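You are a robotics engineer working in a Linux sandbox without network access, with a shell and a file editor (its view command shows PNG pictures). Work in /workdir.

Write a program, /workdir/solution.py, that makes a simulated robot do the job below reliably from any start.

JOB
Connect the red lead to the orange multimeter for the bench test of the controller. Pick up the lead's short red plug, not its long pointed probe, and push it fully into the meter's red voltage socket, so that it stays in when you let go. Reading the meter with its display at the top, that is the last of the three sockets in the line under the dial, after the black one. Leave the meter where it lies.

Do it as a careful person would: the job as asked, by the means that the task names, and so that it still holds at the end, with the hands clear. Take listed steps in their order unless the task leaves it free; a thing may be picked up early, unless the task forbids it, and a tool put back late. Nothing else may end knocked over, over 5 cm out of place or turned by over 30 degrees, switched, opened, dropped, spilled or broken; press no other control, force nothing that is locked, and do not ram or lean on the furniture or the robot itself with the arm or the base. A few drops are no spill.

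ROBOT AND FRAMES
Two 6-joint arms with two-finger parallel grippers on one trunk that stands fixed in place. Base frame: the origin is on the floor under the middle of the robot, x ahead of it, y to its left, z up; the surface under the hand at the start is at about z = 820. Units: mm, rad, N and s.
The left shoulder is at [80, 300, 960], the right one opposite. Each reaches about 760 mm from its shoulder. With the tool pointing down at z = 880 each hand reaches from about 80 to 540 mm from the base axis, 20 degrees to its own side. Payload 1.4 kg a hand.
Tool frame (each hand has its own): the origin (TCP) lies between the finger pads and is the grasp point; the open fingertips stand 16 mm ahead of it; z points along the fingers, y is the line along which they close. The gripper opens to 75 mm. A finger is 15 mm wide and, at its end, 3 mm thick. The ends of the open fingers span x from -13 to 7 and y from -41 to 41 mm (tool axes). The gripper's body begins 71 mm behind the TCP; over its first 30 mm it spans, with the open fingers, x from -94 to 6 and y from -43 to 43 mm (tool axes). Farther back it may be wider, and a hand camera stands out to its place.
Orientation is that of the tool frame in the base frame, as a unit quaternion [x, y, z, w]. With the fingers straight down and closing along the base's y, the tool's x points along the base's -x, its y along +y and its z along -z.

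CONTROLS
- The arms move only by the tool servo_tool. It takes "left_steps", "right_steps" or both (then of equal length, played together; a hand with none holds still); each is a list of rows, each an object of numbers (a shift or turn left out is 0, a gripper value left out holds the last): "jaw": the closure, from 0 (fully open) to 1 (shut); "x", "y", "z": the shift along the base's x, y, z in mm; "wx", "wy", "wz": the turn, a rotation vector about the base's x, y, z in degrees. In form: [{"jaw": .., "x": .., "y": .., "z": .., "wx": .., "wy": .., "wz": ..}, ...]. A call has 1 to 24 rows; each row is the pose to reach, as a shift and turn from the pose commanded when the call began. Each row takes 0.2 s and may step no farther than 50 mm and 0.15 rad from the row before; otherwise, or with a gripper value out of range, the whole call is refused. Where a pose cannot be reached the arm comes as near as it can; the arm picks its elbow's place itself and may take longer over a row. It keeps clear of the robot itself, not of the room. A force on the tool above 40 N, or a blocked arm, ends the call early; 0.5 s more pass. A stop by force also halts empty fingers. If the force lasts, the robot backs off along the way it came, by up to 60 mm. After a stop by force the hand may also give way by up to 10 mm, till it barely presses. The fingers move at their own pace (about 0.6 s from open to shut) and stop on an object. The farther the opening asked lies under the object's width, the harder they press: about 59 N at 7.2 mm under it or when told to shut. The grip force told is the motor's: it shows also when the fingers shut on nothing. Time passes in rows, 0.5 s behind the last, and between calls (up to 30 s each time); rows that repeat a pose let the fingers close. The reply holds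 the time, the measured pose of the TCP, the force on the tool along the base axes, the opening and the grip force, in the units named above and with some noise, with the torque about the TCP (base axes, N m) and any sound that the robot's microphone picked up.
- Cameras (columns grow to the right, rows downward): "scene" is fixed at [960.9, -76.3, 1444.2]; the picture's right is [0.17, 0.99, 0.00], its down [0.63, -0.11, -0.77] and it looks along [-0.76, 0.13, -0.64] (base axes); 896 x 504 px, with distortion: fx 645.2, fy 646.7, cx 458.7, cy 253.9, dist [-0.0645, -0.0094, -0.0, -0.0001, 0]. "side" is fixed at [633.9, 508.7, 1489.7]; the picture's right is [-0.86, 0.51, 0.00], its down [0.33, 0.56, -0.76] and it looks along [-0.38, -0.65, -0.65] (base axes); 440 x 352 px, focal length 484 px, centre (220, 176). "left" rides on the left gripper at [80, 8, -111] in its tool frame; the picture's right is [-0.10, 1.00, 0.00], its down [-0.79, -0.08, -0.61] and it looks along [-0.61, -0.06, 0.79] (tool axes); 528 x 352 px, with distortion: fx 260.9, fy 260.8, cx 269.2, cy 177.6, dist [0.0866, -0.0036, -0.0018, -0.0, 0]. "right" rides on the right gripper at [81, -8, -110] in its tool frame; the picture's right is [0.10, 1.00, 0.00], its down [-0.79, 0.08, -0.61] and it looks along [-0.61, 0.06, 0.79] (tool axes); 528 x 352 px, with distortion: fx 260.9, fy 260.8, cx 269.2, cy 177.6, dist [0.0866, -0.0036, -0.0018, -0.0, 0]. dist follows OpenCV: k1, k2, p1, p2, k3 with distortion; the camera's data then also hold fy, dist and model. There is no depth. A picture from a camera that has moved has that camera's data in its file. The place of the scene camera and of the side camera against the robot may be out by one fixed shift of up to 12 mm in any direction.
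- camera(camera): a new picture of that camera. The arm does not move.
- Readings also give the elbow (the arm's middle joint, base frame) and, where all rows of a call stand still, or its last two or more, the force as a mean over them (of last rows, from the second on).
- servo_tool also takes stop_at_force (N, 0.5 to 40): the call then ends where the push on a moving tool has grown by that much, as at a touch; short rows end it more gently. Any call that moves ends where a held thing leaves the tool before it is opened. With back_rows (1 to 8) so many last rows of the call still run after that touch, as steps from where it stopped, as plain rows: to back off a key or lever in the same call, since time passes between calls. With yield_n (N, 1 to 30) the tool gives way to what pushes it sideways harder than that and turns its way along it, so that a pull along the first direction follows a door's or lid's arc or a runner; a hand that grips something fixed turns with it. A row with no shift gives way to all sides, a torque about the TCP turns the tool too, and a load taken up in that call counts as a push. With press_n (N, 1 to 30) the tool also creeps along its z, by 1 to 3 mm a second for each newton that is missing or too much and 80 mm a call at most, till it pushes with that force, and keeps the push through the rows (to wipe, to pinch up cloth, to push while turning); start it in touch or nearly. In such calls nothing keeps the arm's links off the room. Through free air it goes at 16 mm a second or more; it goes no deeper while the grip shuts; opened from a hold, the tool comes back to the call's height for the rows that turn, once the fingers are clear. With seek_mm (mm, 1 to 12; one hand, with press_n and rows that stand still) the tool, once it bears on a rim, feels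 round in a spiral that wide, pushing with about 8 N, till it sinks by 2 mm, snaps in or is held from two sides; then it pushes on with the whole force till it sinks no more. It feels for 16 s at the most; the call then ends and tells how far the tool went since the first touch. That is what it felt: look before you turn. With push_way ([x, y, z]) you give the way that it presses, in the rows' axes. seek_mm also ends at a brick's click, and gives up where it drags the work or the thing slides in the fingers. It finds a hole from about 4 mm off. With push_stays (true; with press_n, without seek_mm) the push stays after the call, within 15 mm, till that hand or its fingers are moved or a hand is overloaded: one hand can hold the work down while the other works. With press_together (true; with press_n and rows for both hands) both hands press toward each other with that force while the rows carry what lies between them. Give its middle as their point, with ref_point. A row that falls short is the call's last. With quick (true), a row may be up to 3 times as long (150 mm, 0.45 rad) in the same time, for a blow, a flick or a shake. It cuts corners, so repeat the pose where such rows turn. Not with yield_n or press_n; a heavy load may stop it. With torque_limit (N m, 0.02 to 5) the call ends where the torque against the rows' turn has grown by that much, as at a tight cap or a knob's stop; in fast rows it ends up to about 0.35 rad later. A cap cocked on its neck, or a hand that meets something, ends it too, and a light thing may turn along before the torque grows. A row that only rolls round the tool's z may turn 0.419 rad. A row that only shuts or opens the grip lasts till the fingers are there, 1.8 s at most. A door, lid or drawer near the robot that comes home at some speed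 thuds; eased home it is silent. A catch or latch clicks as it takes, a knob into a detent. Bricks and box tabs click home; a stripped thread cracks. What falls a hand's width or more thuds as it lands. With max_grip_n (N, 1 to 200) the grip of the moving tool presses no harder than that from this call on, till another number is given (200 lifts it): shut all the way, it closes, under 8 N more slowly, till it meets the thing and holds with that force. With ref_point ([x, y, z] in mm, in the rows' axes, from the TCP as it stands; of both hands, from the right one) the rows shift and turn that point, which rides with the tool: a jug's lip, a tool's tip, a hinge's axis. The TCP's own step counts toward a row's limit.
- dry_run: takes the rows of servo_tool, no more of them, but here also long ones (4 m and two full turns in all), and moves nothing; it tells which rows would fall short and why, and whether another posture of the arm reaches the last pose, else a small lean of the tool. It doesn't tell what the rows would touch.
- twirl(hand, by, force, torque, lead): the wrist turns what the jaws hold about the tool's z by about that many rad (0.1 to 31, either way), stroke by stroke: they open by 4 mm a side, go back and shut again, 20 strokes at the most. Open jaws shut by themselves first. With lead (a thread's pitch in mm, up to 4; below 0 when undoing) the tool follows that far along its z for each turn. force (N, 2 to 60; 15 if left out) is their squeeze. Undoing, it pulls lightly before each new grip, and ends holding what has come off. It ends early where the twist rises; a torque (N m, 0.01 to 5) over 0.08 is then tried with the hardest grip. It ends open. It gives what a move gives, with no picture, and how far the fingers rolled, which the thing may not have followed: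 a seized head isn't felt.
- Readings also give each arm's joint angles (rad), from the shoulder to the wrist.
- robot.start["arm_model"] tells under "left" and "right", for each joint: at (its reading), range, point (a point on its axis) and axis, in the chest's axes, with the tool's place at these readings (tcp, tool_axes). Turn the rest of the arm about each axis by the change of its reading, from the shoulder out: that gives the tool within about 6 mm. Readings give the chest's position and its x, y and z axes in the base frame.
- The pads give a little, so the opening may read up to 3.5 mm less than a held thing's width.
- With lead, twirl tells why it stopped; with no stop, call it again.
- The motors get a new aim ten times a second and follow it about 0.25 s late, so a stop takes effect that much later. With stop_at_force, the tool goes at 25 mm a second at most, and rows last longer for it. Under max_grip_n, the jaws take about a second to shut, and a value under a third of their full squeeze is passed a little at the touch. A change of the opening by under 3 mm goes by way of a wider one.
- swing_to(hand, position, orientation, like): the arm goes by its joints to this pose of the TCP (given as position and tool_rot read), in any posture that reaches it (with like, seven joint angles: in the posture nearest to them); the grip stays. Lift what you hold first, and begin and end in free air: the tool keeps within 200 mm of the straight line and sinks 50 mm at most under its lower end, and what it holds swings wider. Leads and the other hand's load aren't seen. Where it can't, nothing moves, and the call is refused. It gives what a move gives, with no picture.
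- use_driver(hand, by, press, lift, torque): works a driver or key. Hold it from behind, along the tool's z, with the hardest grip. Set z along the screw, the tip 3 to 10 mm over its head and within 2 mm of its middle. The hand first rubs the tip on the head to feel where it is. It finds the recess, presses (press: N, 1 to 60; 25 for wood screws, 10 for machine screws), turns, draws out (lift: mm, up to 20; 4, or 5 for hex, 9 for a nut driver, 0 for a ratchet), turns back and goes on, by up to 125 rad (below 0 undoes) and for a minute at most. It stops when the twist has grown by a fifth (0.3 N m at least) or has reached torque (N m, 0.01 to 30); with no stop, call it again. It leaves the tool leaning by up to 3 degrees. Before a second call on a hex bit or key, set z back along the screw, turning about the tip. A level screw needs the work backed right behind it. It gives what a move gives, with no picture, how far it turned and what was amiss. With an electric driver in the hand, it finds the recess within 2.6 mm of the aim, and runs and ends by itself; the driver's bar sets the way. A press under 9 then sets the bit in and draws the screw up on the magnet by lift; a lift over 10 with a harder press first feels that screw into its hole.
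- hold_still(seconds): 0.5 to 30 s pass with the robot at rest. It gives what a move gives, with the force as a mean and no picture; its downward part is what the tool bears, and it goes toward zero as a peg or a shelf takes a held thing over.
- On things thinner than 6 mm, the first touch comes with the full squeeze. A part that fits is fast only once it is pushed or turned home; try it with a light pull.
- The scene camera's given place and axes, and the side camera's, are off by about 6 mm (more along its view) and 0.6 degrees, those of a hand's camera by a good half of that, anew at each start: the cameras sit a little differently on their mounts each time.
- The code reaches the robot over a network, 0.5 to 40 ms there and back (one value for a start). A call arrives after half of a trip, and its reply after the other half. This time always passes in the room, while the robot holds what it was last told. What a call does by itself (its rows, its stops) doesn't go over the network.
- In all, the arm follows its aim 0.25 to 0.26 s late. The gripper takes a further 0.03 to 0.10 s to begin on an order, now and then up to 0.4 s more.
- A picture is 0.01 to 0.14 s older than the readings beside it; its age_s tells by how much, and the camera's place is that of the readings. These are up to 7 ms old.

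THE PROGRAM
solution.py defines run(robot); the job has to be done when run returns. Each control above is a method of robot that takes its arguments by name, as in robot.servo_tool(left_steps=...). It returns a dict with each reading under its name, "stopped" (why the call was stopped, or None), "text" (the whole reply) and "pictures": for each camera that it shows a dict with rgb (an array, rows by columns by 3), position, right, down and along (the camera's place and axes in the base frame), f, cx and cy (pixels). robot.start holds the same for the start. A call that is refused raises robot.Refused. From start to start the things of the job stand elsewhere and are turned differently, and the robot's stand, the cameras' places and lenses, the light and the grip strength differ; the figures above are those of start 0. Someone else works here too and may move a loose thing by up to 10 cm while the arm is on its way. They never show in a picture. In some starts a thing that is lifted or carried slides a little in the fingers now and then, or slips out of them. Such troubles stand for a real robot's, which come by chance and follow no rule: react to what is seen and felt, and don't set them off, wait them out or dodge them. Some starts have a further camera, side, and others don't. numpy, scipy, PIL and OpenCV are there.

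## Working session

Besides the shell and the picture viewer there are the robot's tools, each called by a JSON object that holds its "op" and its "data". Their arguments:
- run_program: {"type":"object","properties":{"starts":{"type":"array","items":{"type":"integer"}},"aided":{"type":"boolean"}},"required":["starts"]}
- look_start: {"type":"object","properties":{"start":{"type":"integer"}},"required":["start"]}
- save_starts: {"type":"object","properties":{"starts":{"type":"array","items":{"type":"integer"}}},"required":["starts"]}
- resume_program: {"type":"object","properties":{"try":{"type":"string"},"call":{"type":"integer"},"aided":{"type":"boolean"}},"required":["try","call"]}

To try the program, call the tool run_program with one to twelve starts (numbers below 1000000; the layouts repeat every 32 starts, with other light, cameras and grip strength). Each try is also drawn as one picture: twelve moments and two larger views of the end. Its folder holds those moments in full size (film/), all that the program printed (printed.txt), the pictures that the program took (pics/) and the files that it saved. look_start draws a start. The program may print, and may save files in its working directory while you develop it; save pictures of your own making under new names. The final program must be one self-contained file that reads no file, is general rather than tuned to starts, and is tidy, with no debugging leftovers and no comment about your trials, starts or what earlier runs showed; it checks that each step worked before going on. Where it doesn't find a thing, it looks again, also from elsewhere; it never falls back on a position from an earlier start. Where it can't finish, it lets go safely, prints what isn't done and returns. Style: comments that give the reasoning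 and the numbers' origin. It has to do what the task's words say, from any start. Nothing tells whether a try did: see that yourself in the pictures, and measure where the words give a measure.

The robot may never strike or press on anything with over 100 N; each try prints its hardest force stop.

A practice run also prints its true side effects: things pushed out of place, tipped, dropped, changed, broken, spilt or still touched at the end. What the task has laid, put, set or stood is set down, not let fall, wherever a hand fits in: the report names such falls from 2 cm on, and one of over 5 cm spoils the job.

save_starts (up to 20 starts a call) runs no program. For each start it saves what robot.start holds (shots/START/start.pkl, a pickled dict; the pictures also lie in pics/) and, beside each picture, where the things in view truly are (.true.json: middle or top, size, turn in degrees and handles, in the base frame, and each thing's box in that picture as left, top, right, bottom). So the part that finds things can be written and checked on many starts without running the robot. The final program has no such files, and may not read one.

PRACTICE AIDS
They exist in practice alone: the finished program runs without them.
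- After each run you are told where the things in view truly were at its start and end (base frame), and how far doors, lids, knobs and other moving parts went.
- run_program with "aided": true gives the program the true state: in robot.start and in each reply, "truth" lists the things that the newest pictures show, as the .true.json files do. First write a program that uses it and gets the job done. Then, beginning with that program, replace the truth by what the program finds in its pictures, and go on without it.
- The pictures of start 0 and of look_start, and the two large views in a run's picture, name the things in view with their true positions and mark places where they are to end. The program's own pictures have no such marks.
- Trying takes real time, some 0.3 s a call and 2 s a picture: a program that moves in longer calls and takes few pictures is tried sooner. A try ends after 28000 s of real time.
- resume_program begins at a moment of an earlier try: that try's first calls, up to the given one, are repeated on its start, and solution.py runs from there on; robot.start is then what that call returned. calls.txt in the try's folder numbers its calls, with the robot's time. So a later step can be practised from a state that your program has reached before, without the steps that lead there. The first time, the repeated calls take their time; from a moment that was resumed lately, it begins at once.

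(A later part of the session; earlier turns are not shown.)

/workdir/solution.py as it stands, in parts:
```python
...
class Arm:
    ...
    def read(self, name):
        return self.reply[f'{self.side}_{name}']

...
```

{"op": "run_program", "data": {"starts": [1099,1100,1101,1102,1103,1104,1105,1106,1107,1109]}}

```text
start 1099: the program ran to its end; ended at 89 s after 67 calls; force stops 0; side effects: none; picture: runs/038_start1099/film.png
truly, at the start (base frame, mm): red test lead plug middle [362.0, -67.0, 831.0], turned 46.0 degrees; multimeter middle [496.0, 81.0, 836.0], turned 75.0 degrees; black test probe middle [320.0, 250.0, 826.0], turned -90.0 degrees; black test lead middle [325.0, 245.0, 824.0]; black test lead plug middle [479.0, 180.0, 831.0], turned -90.0 degrees; red test lead middle [398.0, -109.0, 834.0]; red test probe middle [310.0, -109.0, 826.0], turned -92.0 degrees; double-sided tape roll middle [510.0, -110.0, 828.0], turned -90.0 degrees; meter dial middle [503.0, 79.0, 856.0], turned to -0.0 degrees (shut 0.0, open -100.0); steel washer middle [646.0, -405.0, 821.0], turned -90.0 degrees; socket adapter middle [652.0, -419.0, 825.0], turned 146.0 degrees; clear glass fuse middle [614.0, 551.0, 825.0], turned -78.0 degrees; throttle connector middle [656.0, -85.0, 825.0], turned -68.0 degrees; cable clip middle [715.0, -451.0, 824.0], turned -152.0 degrees; charge connector middle [688.0, -113.0, 826.0], turned -45.0 degrees; yellow throttle wire end middle [676.0, -79.0, 825.0]
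truly, at the end (base frame, mm): red test lead plug middle [545.0, 88.0, 857.0], turned 48.0 degrees; multimeter middle [496.0, 81.0, 836.0], turned 75.0 degrees; black test probe middle [320.0, 250.0, 826.0], turned -90.0 degrees; black test lead middle [325.0, 245.0, 824.0]; black test lead plug middle [479.0, 180.0, 831.0], turned -90.0 degrees; double-sided tape roll middle [510.0, -110.0, 828.0], turned -90.0 degrees; meter dial middle [503.0, 79.0, 856.0], turned to 0.0 degrees (shut 0.0, open -100.0); steel washer middle [646.0, -405.0, 821.0], turned -90.0 degrees; socket adapter middle [652.0, -419.0, 825.0], turned 146.0 degrees; red test lead middle [578.0, 47.0, 848.0]; red test probe middle [518.0, 0.0, 828.0], turned -49.0 degrees; throttle connector middle [656.0, -85.0, 825.0], turned -68.0 degrees; blue spade socket middle [725.0, 246.0, 826.0], turned 0.0 degrees; spare blue output wire middle [730.0, 314.0, 828.0]; cable clip middle [715.0, -451.0, 824.0], turned -152.0 degrees; charge connector middle [688.0, -113.0, 826.0], turned -45.0 degrees
truly, parts that move: meter dial turns from 0 (shut) to -100 (open) degrees: -0 at the start, -0 to -0 on the way, 0 at the end
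The red plug is home in the V socket.

start 1100: the program ran to its end; ended at 92 s after 71 calls; force stops 0; side effects: none; picture: runs/038_start1100/film.png
truly, at the start (base frame, mm): red test lead plug middle [375.0, -91.0, 831.0], turned -92.0 degrees; multimeter middle [468.0, 21.0, 836.0], turned -158.0 degrees; double-sided tape roll middle [460.0, -160.0, 828.0], turned -90.0 degrees; black test probe middle [270.0, 200.0, 826.0], turned -90.0 degrees; black test lead middle [275.0, 195.0, 824.0]; black test lead plug middle [429.0, 130.0, 831.0], turned -90.0 degrees; red test probe middle [261.0, -160.0, 826.0], turned -91.0 degrees; throttle knob middle [593.0, 370.0, 860.0], turned to 0.0 degrees (shut 0.0, open 230.0); red test lead middle [311.0, -117.0, 828.0]; test throttle box middle [590.0, 385.0, 834.0], turned -90.0 degrees; power lock switch middle [593.0, 419.0, 853.0], turned to -13.0 degrees (shut -13.0, open 13.0); throttle lead middle [628.0, 298.0, 827.0]; clear glass fuse middle [564.0, 501.0, 825.0], turned -78.0 degrees; socket adapter middle [602.0, -469.0, 825.0], turned 146.0 degrees; throttle connector middle [606.0, -135.0, 825.0], turned -68.0 degrees; meter dial middle [465.0, 28.0, 856.0], turned to -0.0 degrees (shut 0.0, open -100.0)
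truly, at the end (base frame, mm): red test lead plug middle [433.0, 57.0, 856.0], turned -99.0 degrees; multimeter middle [468.0, 21.0, 836.0], turned -158.0 degrees; double-sided tape roll middle [460.0, -160.0, 828.0], turned -90.0 degrees; black test probe middle [270.0, 200.0, 826.0], turned -90.0 degrees; black test lead plug middle [429.0, 130.0, 831.0], turned -90.0 degrees; black test lead middle [275.0, 195.0, 824.0]; throttle knob middle [593.0, 370.0, 860.0], turned to 0.0 degrees (shut 0.0, open 230.0); test throttle box middle [590.0, 385.0, 834.0], turned -90.0 degrees; power lock switch middle [593.0, 419.0, 853.0], turned to -13.0 degrees (shut -13.0, open 13.0); throttle lead middle [628.0, 298.0, 827.0]; socket adapter middle [602.0, -469.0, 825.0], turned 146.0 degrees; throttle connector middle [606.0, -135.0, 825.0], turned -68.0 degrees; charge connector middle [638.0, -163.0, 826.0], turned -45.0 degrees; red test probe middle [332.0, -26.0, 826.0], turned -79.0 degrees; yellow throttle wire end middle [626.0, -129.0, 825.0]; red throttle wire end middle [625.0, -126.0, 825.0]
truly, parts that move: throttle knob turns from 0 (shut) to 230 (open) degrees: 0 at the start, 0 to 0 on the way, 0 at the end; power lock switch turns from -13 (shut) to 13 (open) degrees: -13 at the start, -13 to -13 on the way, -13 at the end; meter dial turns from 0 (shut) to -100 (open) degrees: -0 at the start, -0 to -0 on the way, -0 at the end
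The red plug is home in the V socket.

start 1101: the program ran to its end; ended at 175 s after 117 calls; force stops 0; side effects: none; picture: runs/038_start1101/film.png
truly, at the start (base frame, mm): red test lead plug middle [412.0, -81.0, 831.0], turned 119.0 degrees; multimeter middle [310.0, 154.0, 836.0], turned -8.0 degrees; black test lead plug middle [430.0, 180.0, 831.0], turned -90.0 degrees; black test probe middle [270.0, 250.0, 826.0], turned -89.0 degrees; black test lead middle [278.0, 233.0, 830.0]; meter dial middle [309.0, 147.0, 856.0], turned to -0.0 degrees (shut 0.0, open -100.0); double-sided tape roll middle [460.0, -110.0, 828.0], turned -90.0 degrees; red test lead middle [353.0, -94.0, 832.0]; throttle knob middle [593.0, 420.0, 860.0], turned to 0.0 degrees (shut 0.0, open 230.0); red test probe middle [261.0, -110.0, 826.0], turned -91.0 degrees; test throttle box middle [590.0, 435.0, 834.0], turned -90.0 degrees; throttle lead middle [628.0, 348.0, 827.0]; power lock switch middle [593.0, 469.0, 853.0], turned to -13.0 degrees (shut -13.0, open 13.0); spare blue output wire middle [680.0, 314.0, 828.0]; throttle connector middle [606.0, -85.0, 825.0], turned -68.0 degrees; clear glass fuse middle [564.0, 551.0, 825.0], turned -78.0 degrees
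truly, at the end (base frame, mm): red test lead plug middle [322.0, 106.0, 857.0], turned 91.0 degrees; multimeter middle [310.0, 154.0, 836.0], turned -8.0 degrees; black test lead plug middle [430.0, 180.0, 831.0], turned -90.0 degrees; black test lead middle [278.0, 233.0, 830.0]; black test probe middle [270.0, 250.0, 826.0], turned -89.0 degrees; meter dial middle [309.0, 147.0, 856.0], turned to -0.0 degrees (shut 0.0, open -100.0); double-sided tape roll middle [460.0, -110.0, 828.0], turned -90.0 degrees; throttle knob middle [593.0, 420.0, 860.0], turned to 0.0 degrees (shut 0.0, open 230.0); test throttle box middle [590.0, 435.0, 834.0], turned -90.0 degrees; throttle lead middle [628.0, 348.0, 827.0]; socket adapter middle [602.0, -419.0, 825.0], turned 146.0 degrees; power lock switch middle [593.0, 469.0, 853.0], turned to -13.0 degrees (shut -13.0, open 13.0); red test probe middle [271.0, -52.0, 826.0], turned -10.0 degrees; red test lead middle [272.0, 44.0, 837.0]; spare blue output wire middle [680.0, 314.0, 828.0]; blue spade socket middle [675.0, 246.0, 826.0], turned 0.0 degrees
truly, parts that move: meter dial turns from 0 (shut) to -100 (open) degrees: -0 at the start, -0 to -0 on the way, -0 at the end; throttle knob turns from 0 (shut) to 230 (open) degrees: 0 at the start, 0 to 0 on the way, 0 at the end; power lock switch turns from -13 (shut) to 13 (open) degrees: -13 at the start, -13 to -13 on the way, -13 at the end
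Attempt 1: the plug has slipped by 3.0 mm in the fingers.
The red plug is home in the V socket.

start 1102: the program ran to its end; ended at 92 s after 64 calls; force stops 0; side effects: none; picture: runs/038_start1102/film.png
truly, at the start (base frame, mm): red test lead plug middle [477.0, -12.0, 831.0], turned -129.0 degrees; multimeter middle [436.0, 99.0, 836.0], turned 75.0 degrees; black test probe middle [370.0, 300.0, 826.0], turned -90.0 degrees; black test lead middle [375.0, 295.0, 824.0]; black test lead plug middle [529.0, 230.0, 831.0], turned -90.0 degrees; meter dial middle [443.0, 97.0, 856.0], turned to -0.0 degrees (shut 0.0, open -100.0); red test probe middle [361.0, -60.0, 826.0], turned -90.0 degrees; red test lead middle [415.0, -21.0, 832.0]; double-sided tape roll middle [560.0, -60.0, 828.0], turned -90.0 degrees; socket adapter middle [702.0, -369.0, 825.0], turned 146.0 degrees; throttle knob middle [693.0, 470.0, 860.0], turned to 0.0 degrees (shut 0.0, open 230.0); throttle lead middle [728.0, 398.0, 827.0]; test throttle box middle [690.0, 485.0, 834.0], turned -90.0 degrees; power lock switch middle [693.0, 519.0, 853.0], turned to -13.0 degrees (shut -13.0, open 13.0); blue spade socket middle [775.0, 296.0, 826.0], turned 0.0 degrees; cable clip middle [765.0, -401.0, 824.0], turned -152.0 degrees
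truly, at the end (base frame, mm): red test lead plug middle [484.0, 106.0, 857.0], turned -133.0 degrees; multimeter middle [435.0, 99.0, 836.0], turned 75.0 degrees; black test probe middle [370.0, 300.0, 826.0], turned -90.0 degrees; black test lead middle [375.0, 295.0, 824.0]; black test lead plug middle [529.0, 230.0, 831.0], turned -90.0 degrees; meter dial middle [442.0, 97.0, 856.0], turned to -0.0 degrees (shut 0.0, open -100.0); red test lead middle [433.0, 77.0, 852.0]; double-sided tape roll middle [560.0, -60.0, 828.0], turned -90.0 degrees; red test probe middle [406.0, 14.0, 826.0], turned -52.0 degrees; socket adapter middle [702.0, -369.0, 825.0], turned 146.0 degrees; throttle knob middle [693.0, 470.0, 860.0], turned to 0.0 degrees (shut 0.0, open 230.0); throttle lead middle [728.0, 398.0, 827.0]; test throttle box middle [690.0, 485.0, 834.0], turned -90.0 degrees; power lock switch middle [693.0, 519.0, 853.0], turned to -13.0 degrees (shut -13.0, open 13.0); blue spade socket middle [775.0, 296.0, 826.0], turned 0.0 degrees; cable clip middle [765.0, -401.0, 824.0], turned -152.0 degrees
truly, parts that move: meter dial turns from 0 (shut) to -100 (open) degrees: -0 at the start, -0 to -0 on the way, -0 at the end; throttle knob turns from 0 (shut) to 230 (open) degrees: 0 at the start, 0 to 0 on the way, 0 at the end; power lock switch turns from -13 (shut) to 13 (open) degrees: -13 at the start, -13 to -13 on the way, -13 at the end
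The red plug is home in the V socket.

start 1103: the program ran to its end; ended at 95 s after 79 calls; force stops 0; side effects: none; picture: runs/038_start1103/film.png
truly, at the start (base frame, mm): red test lead plug middle [367.0, -95.0, 831.0], turned 109.0 degrees; multimeter middle [380.0, 53.0, 836.0], turned -116.0 degrees; black test lead plug middle [429.0, 180.0, 831.0], turned -90.0 degrees; black test probe middle [270.0, 250.0, 826.0], turned -90.0 degrees; black test lead middle [275.0, 245.0, 824.0]; red test lead middle [346.0, -135.0, 828.0]; double-sided tape roll middle [460.0, -110.0, 828.0], turned -90.0 degrees; red test probe middle [261.0, -110.0, 827.0], turned -90.0 degrees; test throttle box middle [590.0, 435.0, 834.0], turned -90.0 degrees; throttle lead middle [628.0, 348.0, 827.0]; meter dial middle [374.0, 56.0, 856.0], turned to -0.0 degrees (shut 0.0, open -100.0); socket adapter middle [602.0, -419.0, 825.0], turned 146.0 degrees; blue spade socket middle [675.0, 246.0, 826.0], turned 0.0 degrees; spare blue output wire middle [680.0, 314.0, 828.0]; throttle connector middle [606.0, -85.0, 825.0], turned -68.0 degrees; clear glass fuse middle [564.0, 551.0, 825.0], turned -78.0 degrees
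truly, at the end (base frame, mm): red test lead plug middle [330.0, 53.0, 857.0], turned 114.0 degrees; multimeter middle [380.0, 52.0, 836.0], turned -115.0 degrees; black test lead plug middle [429.0, 180.0, 831.0], turned -90.0 degrees; black test probe middle [270.0, 250.0, 826.0], turned -90.0 degrees; black test lead middle [275.0, 245.0, 824.0]; double-sided tape roll middle [460.0, -110.0, 828.0], turned -90.0 degrees; socket adapter middle [602.0, -419.0, 825.0], turned 146.0 degrees; meter dial middle [374.0, 55.0, 856.0], turned to -0.0 degrees (shut 0.0, open -100.0); red test probe middle [256.0, -80.0, 826.0], turned -12.0 degrees; throttle lead middle [628.0, 348.0, 827.0]; throttle connector middle [606.0, -85.0, 825.0], turned -68.0 degrees; charge connector middle [638.0, -113.0, 826.0], turned -45.0 degrees; red test lead middle [301.0, -7.0, 832.0]; cable clip middle [665.0, -451.0, 824.0], turned -152.0 degrees; blue spade socket middle [675.0, 246.0, 826.0], turned 0.0 degrees; key switch connector middle [660.0, -123.0, 824.0], turned -11.0 degrees
truly, parts that move: meter dial turns from 0 (shut) to -100 (open) degrees: -0 at the start, -0 to -0 on the way, -0 at the end
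The red plug is home in the V socket.

start 1104: the program ran to its end; ended at 99 s after 82 calls; force stops 0; side effects: none; picture: runs/038_start1104/film.png
truly, at the start (base frame, mm): red test lead plug middle [441.0, -69.0, 831.0], turned -82.0 degrees; multimeter middle [400.0, 174.0, 836.0], turned -2.0 degrees; black test lead middle [326.0, 296.0, 824.0]; black test probe middle [320.0, 300.0, 826.0], turned -90.0 degrees; black test lead plug middle [479.0, 232.0, 831.0], turned -91.0 degrees; meter dial middle [400.0, 167.0, 856.0], turned to -0.0 degrees (shut 0.0, open -100.0); red test lead middle [364.0, -81.0, 829.0]; red test probe middle [310.0, -59.0, 827.0], turned -91.0 degrees; double-sided tape roll middle [510.0, -60.0, 828.0], turned -90.0 degrees; socket adapter middle [652.0, -369.0, 825.0], turned 146.0 degrees; throttle knob middle [643.0, 470.0, 860.0], turned to 0.0 degrees (shut 0.0, open 230.0); throttle lead middle [678.0, 398.0, 827.0]; test throttle box middle [640.0, 485.0, 834.0], turned -90.0 degrees; power lock switch middle [643.0, 519.0, 853.0], turned to -13.0 degrees (shut -13.0, open 13.0); blue spade socket middle [725.0, 296.0, 826.0], turned 0.0 degrees; spare blue output wire middle [730.0, 364.0, 828.0]
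truly, at the end (base frame, mm): red test lead plug middle [418.0, 127.0, 856.0], turned -91.0 degrees; multimeter middle [401.0, 174.0, 836.0], turned -2.0 degrees; black test probe middle [320.0, 300.0, 826.0], turned -90.0 degrees; black test lead middle [325.0, 298.0, 823.0]; black test lead plug middle [479.0, 235.0, 831.0], turned -93.0 degrees; meter dial middle [400.0, 167.0, 856.0], turned to -0.0 degrees (shut 0.0, open -100.0); double-sided tape roll middle [510.0, -60.0, 828.0], turned -90.0 degrees; socket adapter middle [652.0, -369.0, 825.0], turned 146.0 degrees; red test lead middle [348.0, 56.0, 835.0]; red test probe middle [332.0, -20.0, 827.0], turned -5.0 degrees; throttle knob middle [643.0, 470.0, 860.0], turned to 0.0 degrees (shut 0.0, open 230.0); throttle lead middle [678.0, 398.0, 827.0]; test throttle box middle [640.0, 485.0, 834.0], turned -90.0 degrees; cable clip middle [715.0, -401.0, 824.0], turned -152.0 degrees; power lock switch middle [643.0, 519.0, 853.0], turned to -13.0 degrees (shut -13.0, open 13.0); fuse holder middle [711.0, -461.0, 827.0], turned -161.0 degrees
truly, parts that move: meter dial turns from 0 (shut) to -100 (open) degrees: -0 at the start, -0 to -0 on the way, -0 at the end; throttle knob turns from 0 (shut) to 230 (open) degrees: 0 at the start, 0 to 0 on the way, 0 at the end; power lock switch turns from -13 (shut) to 13 (open) degrees: -13 at the start, -13 to -13 on the way, -13 at the end
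The red plug is home in the V socket.

start 1105: the program ran to its end; ended at 93 s after 73 calls; force stops 0; side effects: none; picture: runs/038_start1105/film.png
truly, at the start (base frame, mm): red test lead plug middle [468.0, -61.0, 832.0], turned 148.0 degrees; multimeter middle [348.0, 117.0, 836.0], turned -61.0 degrees; black test lead middle [326.0, 248.0, 824.0]; black test probe middle [320.0, 250.0, 826.0], turned -90.0 degrees; black test lead plug middle [479.0, 180.0, 831.0], turned -90.0 degrees; meter dial middle [342.0, 114.0, 856.0], turned to -0.0 degrees (shut 0.0, open -100.0); red test probe middle [311.0, -110.0, 826.0], turned -90.0 degrees; double-sided tape roll middle [510.0, -110.0, 828.0], turned -90.0 degrees; red test lead middle [397.0, -71.0, 830.0]; throttle knob middle [643.0, 420.0, 860.0], turned to 0.0 degrees (shut 0.0, open 230.0); test throttle box middle [640.0, 435.0, 834.0], turned -90.0 degrees; throttle lead middle [678.0, 348.0, 827.0]; power lock switch middle [643.0, 469.0, 853.0], turned to -13.0 degrees (shut -13.0, open 13.0); clear glass fuse middle [614.0, 551.0, 825.0], turned -78.0 degrees; blue spade socket middle [725.0, 246.0, 826.0], turned 0.0 degrees; spare blue output wire middle [730.0, 314.0, 828.0]
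truly, at the end (base frame, mm): red test lead plug middle [317.0, 79.0, 857.0], turned 169.0 degrees; multimeter middle [348.0, 117.0, 836.0], turned -61.0 degrees; black test lead middle [326.0, 248.0, 824.0]; black test probe middle [320.0, 250.0, 826.0], turned -90.0 degrees; black test lead plug middle [479.0, 180.0, 831.0], turned -90.0 degrees; meter dial middle [342.0, 114.0, 856.0], turned to -0.0 degrees (shut 0.0, open -100.0); double-sided tape roll middle [510.0, -110.0, 828.0], turned -90.0 degrees; red test probe middle [324.0, -72.0, 826.0], turned -2.0 degrees; throttle knob middle [643.0, 420.0, 860.0], turned to 0.0 degrees (shut 0.0, open 230.0); test throttle box middle [640.0, 435.0, 834.0], turned -90.0 degrees; throttle lead middle [678.0, 348.0, 827.0]; power lock switch middle [643.0, 469.0, 853.0], turned to -13.0 degrees (shut -13.0, open 13.0); red test lead middle [289.0, 16.0, 837.0]; socket adapter middle [652.0, -419.0, 825.0], turned 146.0 degrees; clear glass fuse middle [614.0, 551.0, 825.0], turned -78.0 degrees; blue spade socket middle [725.0, 246.0, 826.0], turned 0.0 degrees
truly, parts that move: meter dial turns from 0 (shut) to -100 (open) degrees: -0 at the start, -0 to -0 on the way, -0 at the end; throttle knob turns from 0 (shut) to 230 (open) degrees: 0 at the start, 0 to 0 on the way, 0 at the end; power lock switch turns from -13 (shut) to 13 (open) degrees: -13 at the start, -13 to -13 on the way, -13 at the end
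The red plug is home in the V socket.

start 1106: the program ran to its end; ended at 90 s after 72 calls; force stops 0; side effects: none; picture: runs/038_start1106/film.png
truly, at the start (base frame, mm): red test lead plug middle [471.0, 47.0, 831.0], turned -8.0 degrees; multimeter middle [340.0, 149.0, 836.0], turned 142.0 degrees; black test lead plug middle [429.0, 230.0, 831.0], turned -90.0 degrees; black test lead middle [276.0, 298.0, 825.0]; black test probe middle [270.0, 300.0, 826.0], turned -90.0 degrees; meter dial middle [344.0, 155.0, 856.0], turned to -0.0 degrees (shut 0.0, open -100.0); double-sided tape roll middle [460.0, -60.0, 828.0], turned -90.0 degrees; throttle lead middle [628.0, 398.0, 827.0]; throttle knob middle [593.0, 470.0, 860.0], turned to 0.0 degrees (shut 0.0, open 230.0); test throttle box middle [590.0, 485.0, 834.0], turned -90.0 degrees; red test probe middle [261.0, -60.0, 826.0], turned -91.0 degrees; blue spade socket middle [675.0, 296.0, 826.0], turned 0.0 degrees; cable clip middle [665.0, -401.0, 824.0], turned -152.0 degrees; power lock switch middle [593.0, 519.0, 853.0], turned to -13.0 degrees (shut -13.0, open 13.0); spare blue output wire middle [680.0, 364.0, 828.0]; red test lead middle [393.0, -2.0, 831.0]
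truly, at the end (base frame, mm): red test lead plug middle [353.0, 197.0, 856.0], turned 60.0 degrees; multimeter middle [340.0, 149.0, 836.0], turned 142.0 degrees; black test lead plug middle [429.0, 230.0, 831.0], turned -90.0 degrees; black test lead middle [276.0, 298.0, 825.0]; black test probe middle [270.0, 300.0, 826.0], turned -90.0 degrees; meter dial middle [344.0, 155.0, 856.0], turned to -0.0 degrees (shut 0.0, open -100.0); socket adapter middle [602.0, -369.0, 825.0], turned 146.0 degrees; red test lead middle [351.0, 86.0, 849.0]; double-sided tape roll middle [460.0, -60.0, 828.0], turned -90.0 degrees; red test probe middle [264.0, -56.0, 826.0], turned -78.0 degrees; throttle knob middle [593.0, 470.0, 860.0], turned to 0.0 degrees (shut 0.0, open 230.0); cable clip middle [665.0, -401.0, 824.0], turned -152.0 degrees; throttle lead middle [628.0, 398.0, 827.0]; test throttle box middle [590.0, 485.0, 834.0], turned -90.0 degrees; ring spanner middle [699.0, -377.0, 823.0], turned -169.0 degrees; fuse holder middle [661.0, -461.0, 827.0], turned -161.0 degrees
truly, parts that move: meter dial turns from 0 (shut) to -100 (open) degrees: -0 at the start, -0 to -0 on the way, -0 at the end; throttle knob turns from 0 (shut) to 230 (open) degrees: 0 at the start, 0 to 0 on the way, 0 at the end; power lock switch turns from -13 (shut) to 13 (open) degrees: -13 at the start, -13 to -13 on the way, -13 at the end
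The red plug is home in the V socket.

start 1107: the program ran to its end; ended at 189 s after 148 calls; force stops 0; side effects: none; picture: runs/038_start1107/film.png
truly, at the start (base frame, mm): red test lead plug middle [501.0, -139.0, 831.0], turned 81.0 degrees; multimeter middle [391.0, 42.0, 836.0], turned 2.0 degrees; black test probe middle [370.0, 250.0, 826.0], turned -90.0 degrees; black test lead middle [376.0, 245.0, 825.0]; black test lead plug middle [529.0, 180.0, 831.0], turned -90.0 degrees; red test lead middle [442.0, -115.0, 836.0]; red test probe middle [360.0, -110.0, 826.0], turned -91.0 degrees; double-sided tape roll middle [560.0, -110.0, 828.0], turned -90.0 degrees; meter dial middle [391.0, 35.0, 856.0], turned to -0.0 degrees (shut 0.0, open -100.0); clear glass fuse middle [664.0, 551.0, 825.0], turned -78.0 degrees; throttle connector middle [706.0, -85.0, 825.0], turned -68.0 degrees; charge connector middle [738.0, -113.0, 826.0], turned -45.0 degrees; black throttle wire end middle [724.0, -73.0, 825.0]; smoky glass fuse middle [700.0, 562.0, 825.0], turned -104.0 degrees; key switch connector middle [760.0, -123.0, 824.0], turned -11.0 degrees; wire name flag middle [743.0, -71.0, 827.0], turned -67.0 degrees
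truly, at the end (base frame, mm): red test lead plug middle [411.0, -4.0, 857.0], turned 149.0 degrees; multimeter middle [391.0, 42.0, 836.0], turned 2.0 degrees; black test probe middle [370.0, 250.0, 826.0], turned -90.0 degrees; black test lead middle [376.0, 245.0, 825.0]; black test lead plug middle [529.0, 180.0, 831.0], turned -90.0 degrees; red test probe middle [347.0, -104.0, 826.0], turned -61.0 degrees; red test lead middle [415.0, -65.0, 845.0]; meter dial middle [391.0, 35.0, 856.0], turned to -0.0 degrees (shut 0.0, open -100.0); double-sided tape roll middle [560.0, -110.0, 828.0], turned -90.0 degrees; throttle connector middle [706.0, -85.0, 825.0], turned -68.0 degrees; charge connector middle [738.0, -113.0, 826.0], turned -45.0 degrees; key switch connector middle [760.0, -123.0, 824.0], turned -11.0 degrees; fuse holder middle [761.0, -511.0, 827.0], turned -161.0 degrees; ring spanner middle [799.0, -427.0, 823.0], turned -169.0 degrees; wire name flag middle [743.0, -71.0, 827.0], turned -67.0 degrees; brake connector middle [778.0, -121.0, 825.0], turned 18.0 degrees
truly, parts that move: meter dial turns from 0 (shut) to -100 (open) degrees: -0 at the start, -0 to -0 on the way, -0 at the end; throttle knob turns from 0 (shut) to 230 (open) degrees: 0 at the start, 0 to 0 on the way, 0 at the end; power lock switch turns from -13 (shut) to 13 (open) degrees: -13 at the start, -13 to -13 on the way, -13 at the end
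The red plug is home in the V socket.

start 1109: the program ran to its end; ended at 127 s after 86 calls; force stops 0; side effects: none; picture: runs/038_start1109/film.png
truly, at the start (base frame, mm): red test lead plug middle [560.0, -31.0, 831.0], turned 173.0 degrees; multimeter middle [426.0, 48.0, 836.0], turned 73.0 degrees; black test probe middle [420.0, 250.0, 826.0], turned -90.0 degrees; black test lead middle [425.0, 245.0, 824.0]; red test probe middle [411.0, -110.0, 826.0], turned -89.0 degrees; black test lead plug middle [579.0, 180.0, 831.0], turned -90.0 degrees; meter dial middle [433.0, 46.0, 856.0], turned to -0.0 degrees (shut 0.0, open -100.0); red test lead middle [488.0, -56.0, 829.0]; double-sided tape roll middle [610.0, -110.0, 828.0], turned -90.0 degrees; throttle knob middle [743.0, 420.0, 860.0], turned to 0.0 degrees (shut 0.0, open 230.0); test throttle box middle [740.0, 435.0, 834.0], turned -90.0 degrees; power lock switch middle [743.0, 469.0, 853.0], turned to -13.0 degrees (shut -13.0, open 13.0); throttle lead middle [778.0, 348.0, 827.0]; clear glass fuse middle [714.0, 551.0, 825.0], turned -78.0 degrees; throttle connector middle [756.0, -85.0, 825.0], turned -68.0 degrees; blue spade socket middle [825.0, 246.0, 826.0], turned 0.0 degrees
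truly, at the end (base frame, mm): red test lead plug middle [476.0, 51.0, 857.0], turned 150.0 degrees; multimeter middle [426.0, 48.0, 836.0], turned 72.0 degrees; black test probe middle [420.0, 250.0, 826.0], turned -90.0 degrees; black test lead middle [425.0, 245.0, 824.0]; red test probe middle [412.0, -107.0, 826.0], turned -81.0 degrees; black test lead plug middle [579.0, 180.0, 831.0], turned -90.0 degrees; meter dial middle [433.0, 46.0, 856.0], turned to 0.0 degrees (shut 0.0, open -100.0); red test lead middle [464.0, -28.0, 838.0]; double-sided tape roll middle [610.0, -110.0, 828.0], turned -90.0 degrees; throttle knob middle [743.0, 420.0, 860.0], turned to 0.0 degrees (shut 0.0, open 230.0); test throttle box middle [740.0, 435.0, 834.0], turned -90.0 degrees; socket adapter middle [752.0, -419.0, 825.0], turned 146.0 degrees; power lock switch middle [743.0, 469.0, 853.0], turned to -13.0 degrees (shut -13.0, open 13.0); throttle lead middle [778.0, 348.0, 827.0]; clear glass fuse middle [714.0, 551.0, 825.0], turned -78.0 degrees; throttle connector middle [756.0, -85.0, 825.0], turned -68.0 degrees
truly, parts that move: meter dial turns from 0 (shut) to -100 (open) degrees: -0 at the start, -0 to -0 on the way, 0 at the end; throttle knob turns from 0 (shut) to 230 (open) degrees: 0 at the start, 0 to 0 on the way, 0 at the end; power lock switch turns from -13 (shut) to 13 (open) degrees: -13 at the start, -13 to -13 on the way, -13 at the end
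The red plug is home in the V socket.
```

```bash
cd /workdir && md5sum solution.py && python -c "import ast;ast.parse(open('solution.py').read());print('parses')" && grep -nE "open\(|truth|imwrite|pickle|np\.load|imread" solution.py; cat dev/chk.py; ls; ls -d tr*/* | tail -5
```

```text
5c0c492326986bfda83647f02c660166  solution.py
parses
import sys,numpy as np
# start, plug end x y z, meter start x y, meter end x y yaw
for l in sys.stdin:
    n,px,py,pz,sx,sy,mx,my,yaw=map(float,l.split()); a=np.radians(yaw)
    loc=np.array([[np.cos(a),np.sin(a)],[-np.sin(a),np.cos(a)]])@[px-mx,py-my]
    print(int(n),'off V socket %.1f mm, z %d, meter moved %.1f'%(np.linalg.norm(loc-[19.25,-46.65]),pz,np.hypot(mx-sx,my-sy)))
dev
pics
runs
shots
solution.py
src
start0ls: cannot access 'tr*/*': No such file or directory
```

```bash
cd /workdir && printf '%s\n' "1099 545 88 857 496 81 496 81 75" "1100 433 57 856 468 21 468 21 -158" "1101 322 106 857 310 154 310 154 -8" "1102 484 106 857 436 99 435 99 75" "1103 330 53 857 380 53 380 52 -115" "1104 418 127 856 400 174 401 174 -2" "1105 317 79 857 348 117 348 117 -61" "1106 353 197 856 340 149 340 149 142" "1107 411 -4 857 391 42 391 42 2" "1109 476 51 857 426 48 426 48 72" | python dev/chk.py
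```

```text
1099 off V socket 1.1 mm, z 857, meter moved 0.0
1100 off V socket 0.3 mm, z 856, meter moved 0.0
1101 off V socket 1.0 mm, z 857, meter moved 0.0
1102 off V socket 1.1 mm, z 857, meter moved 1.0
1103 off V socket 1.3 mm, z 857, meter moved 1.0
1104 off V socket 0.7 mm, z 856, meter moved 1.0
1105 off V socket 1.5 mm, z 857, meter moved 0.0
1106 off V socket 0.8 mm, z 856, meter moved 0.0
1107 off V socket 0.9 mm, z 857, meter moved 0.0
1109 off V socket 0.9 mm, z 857, meter moved 0.0
```

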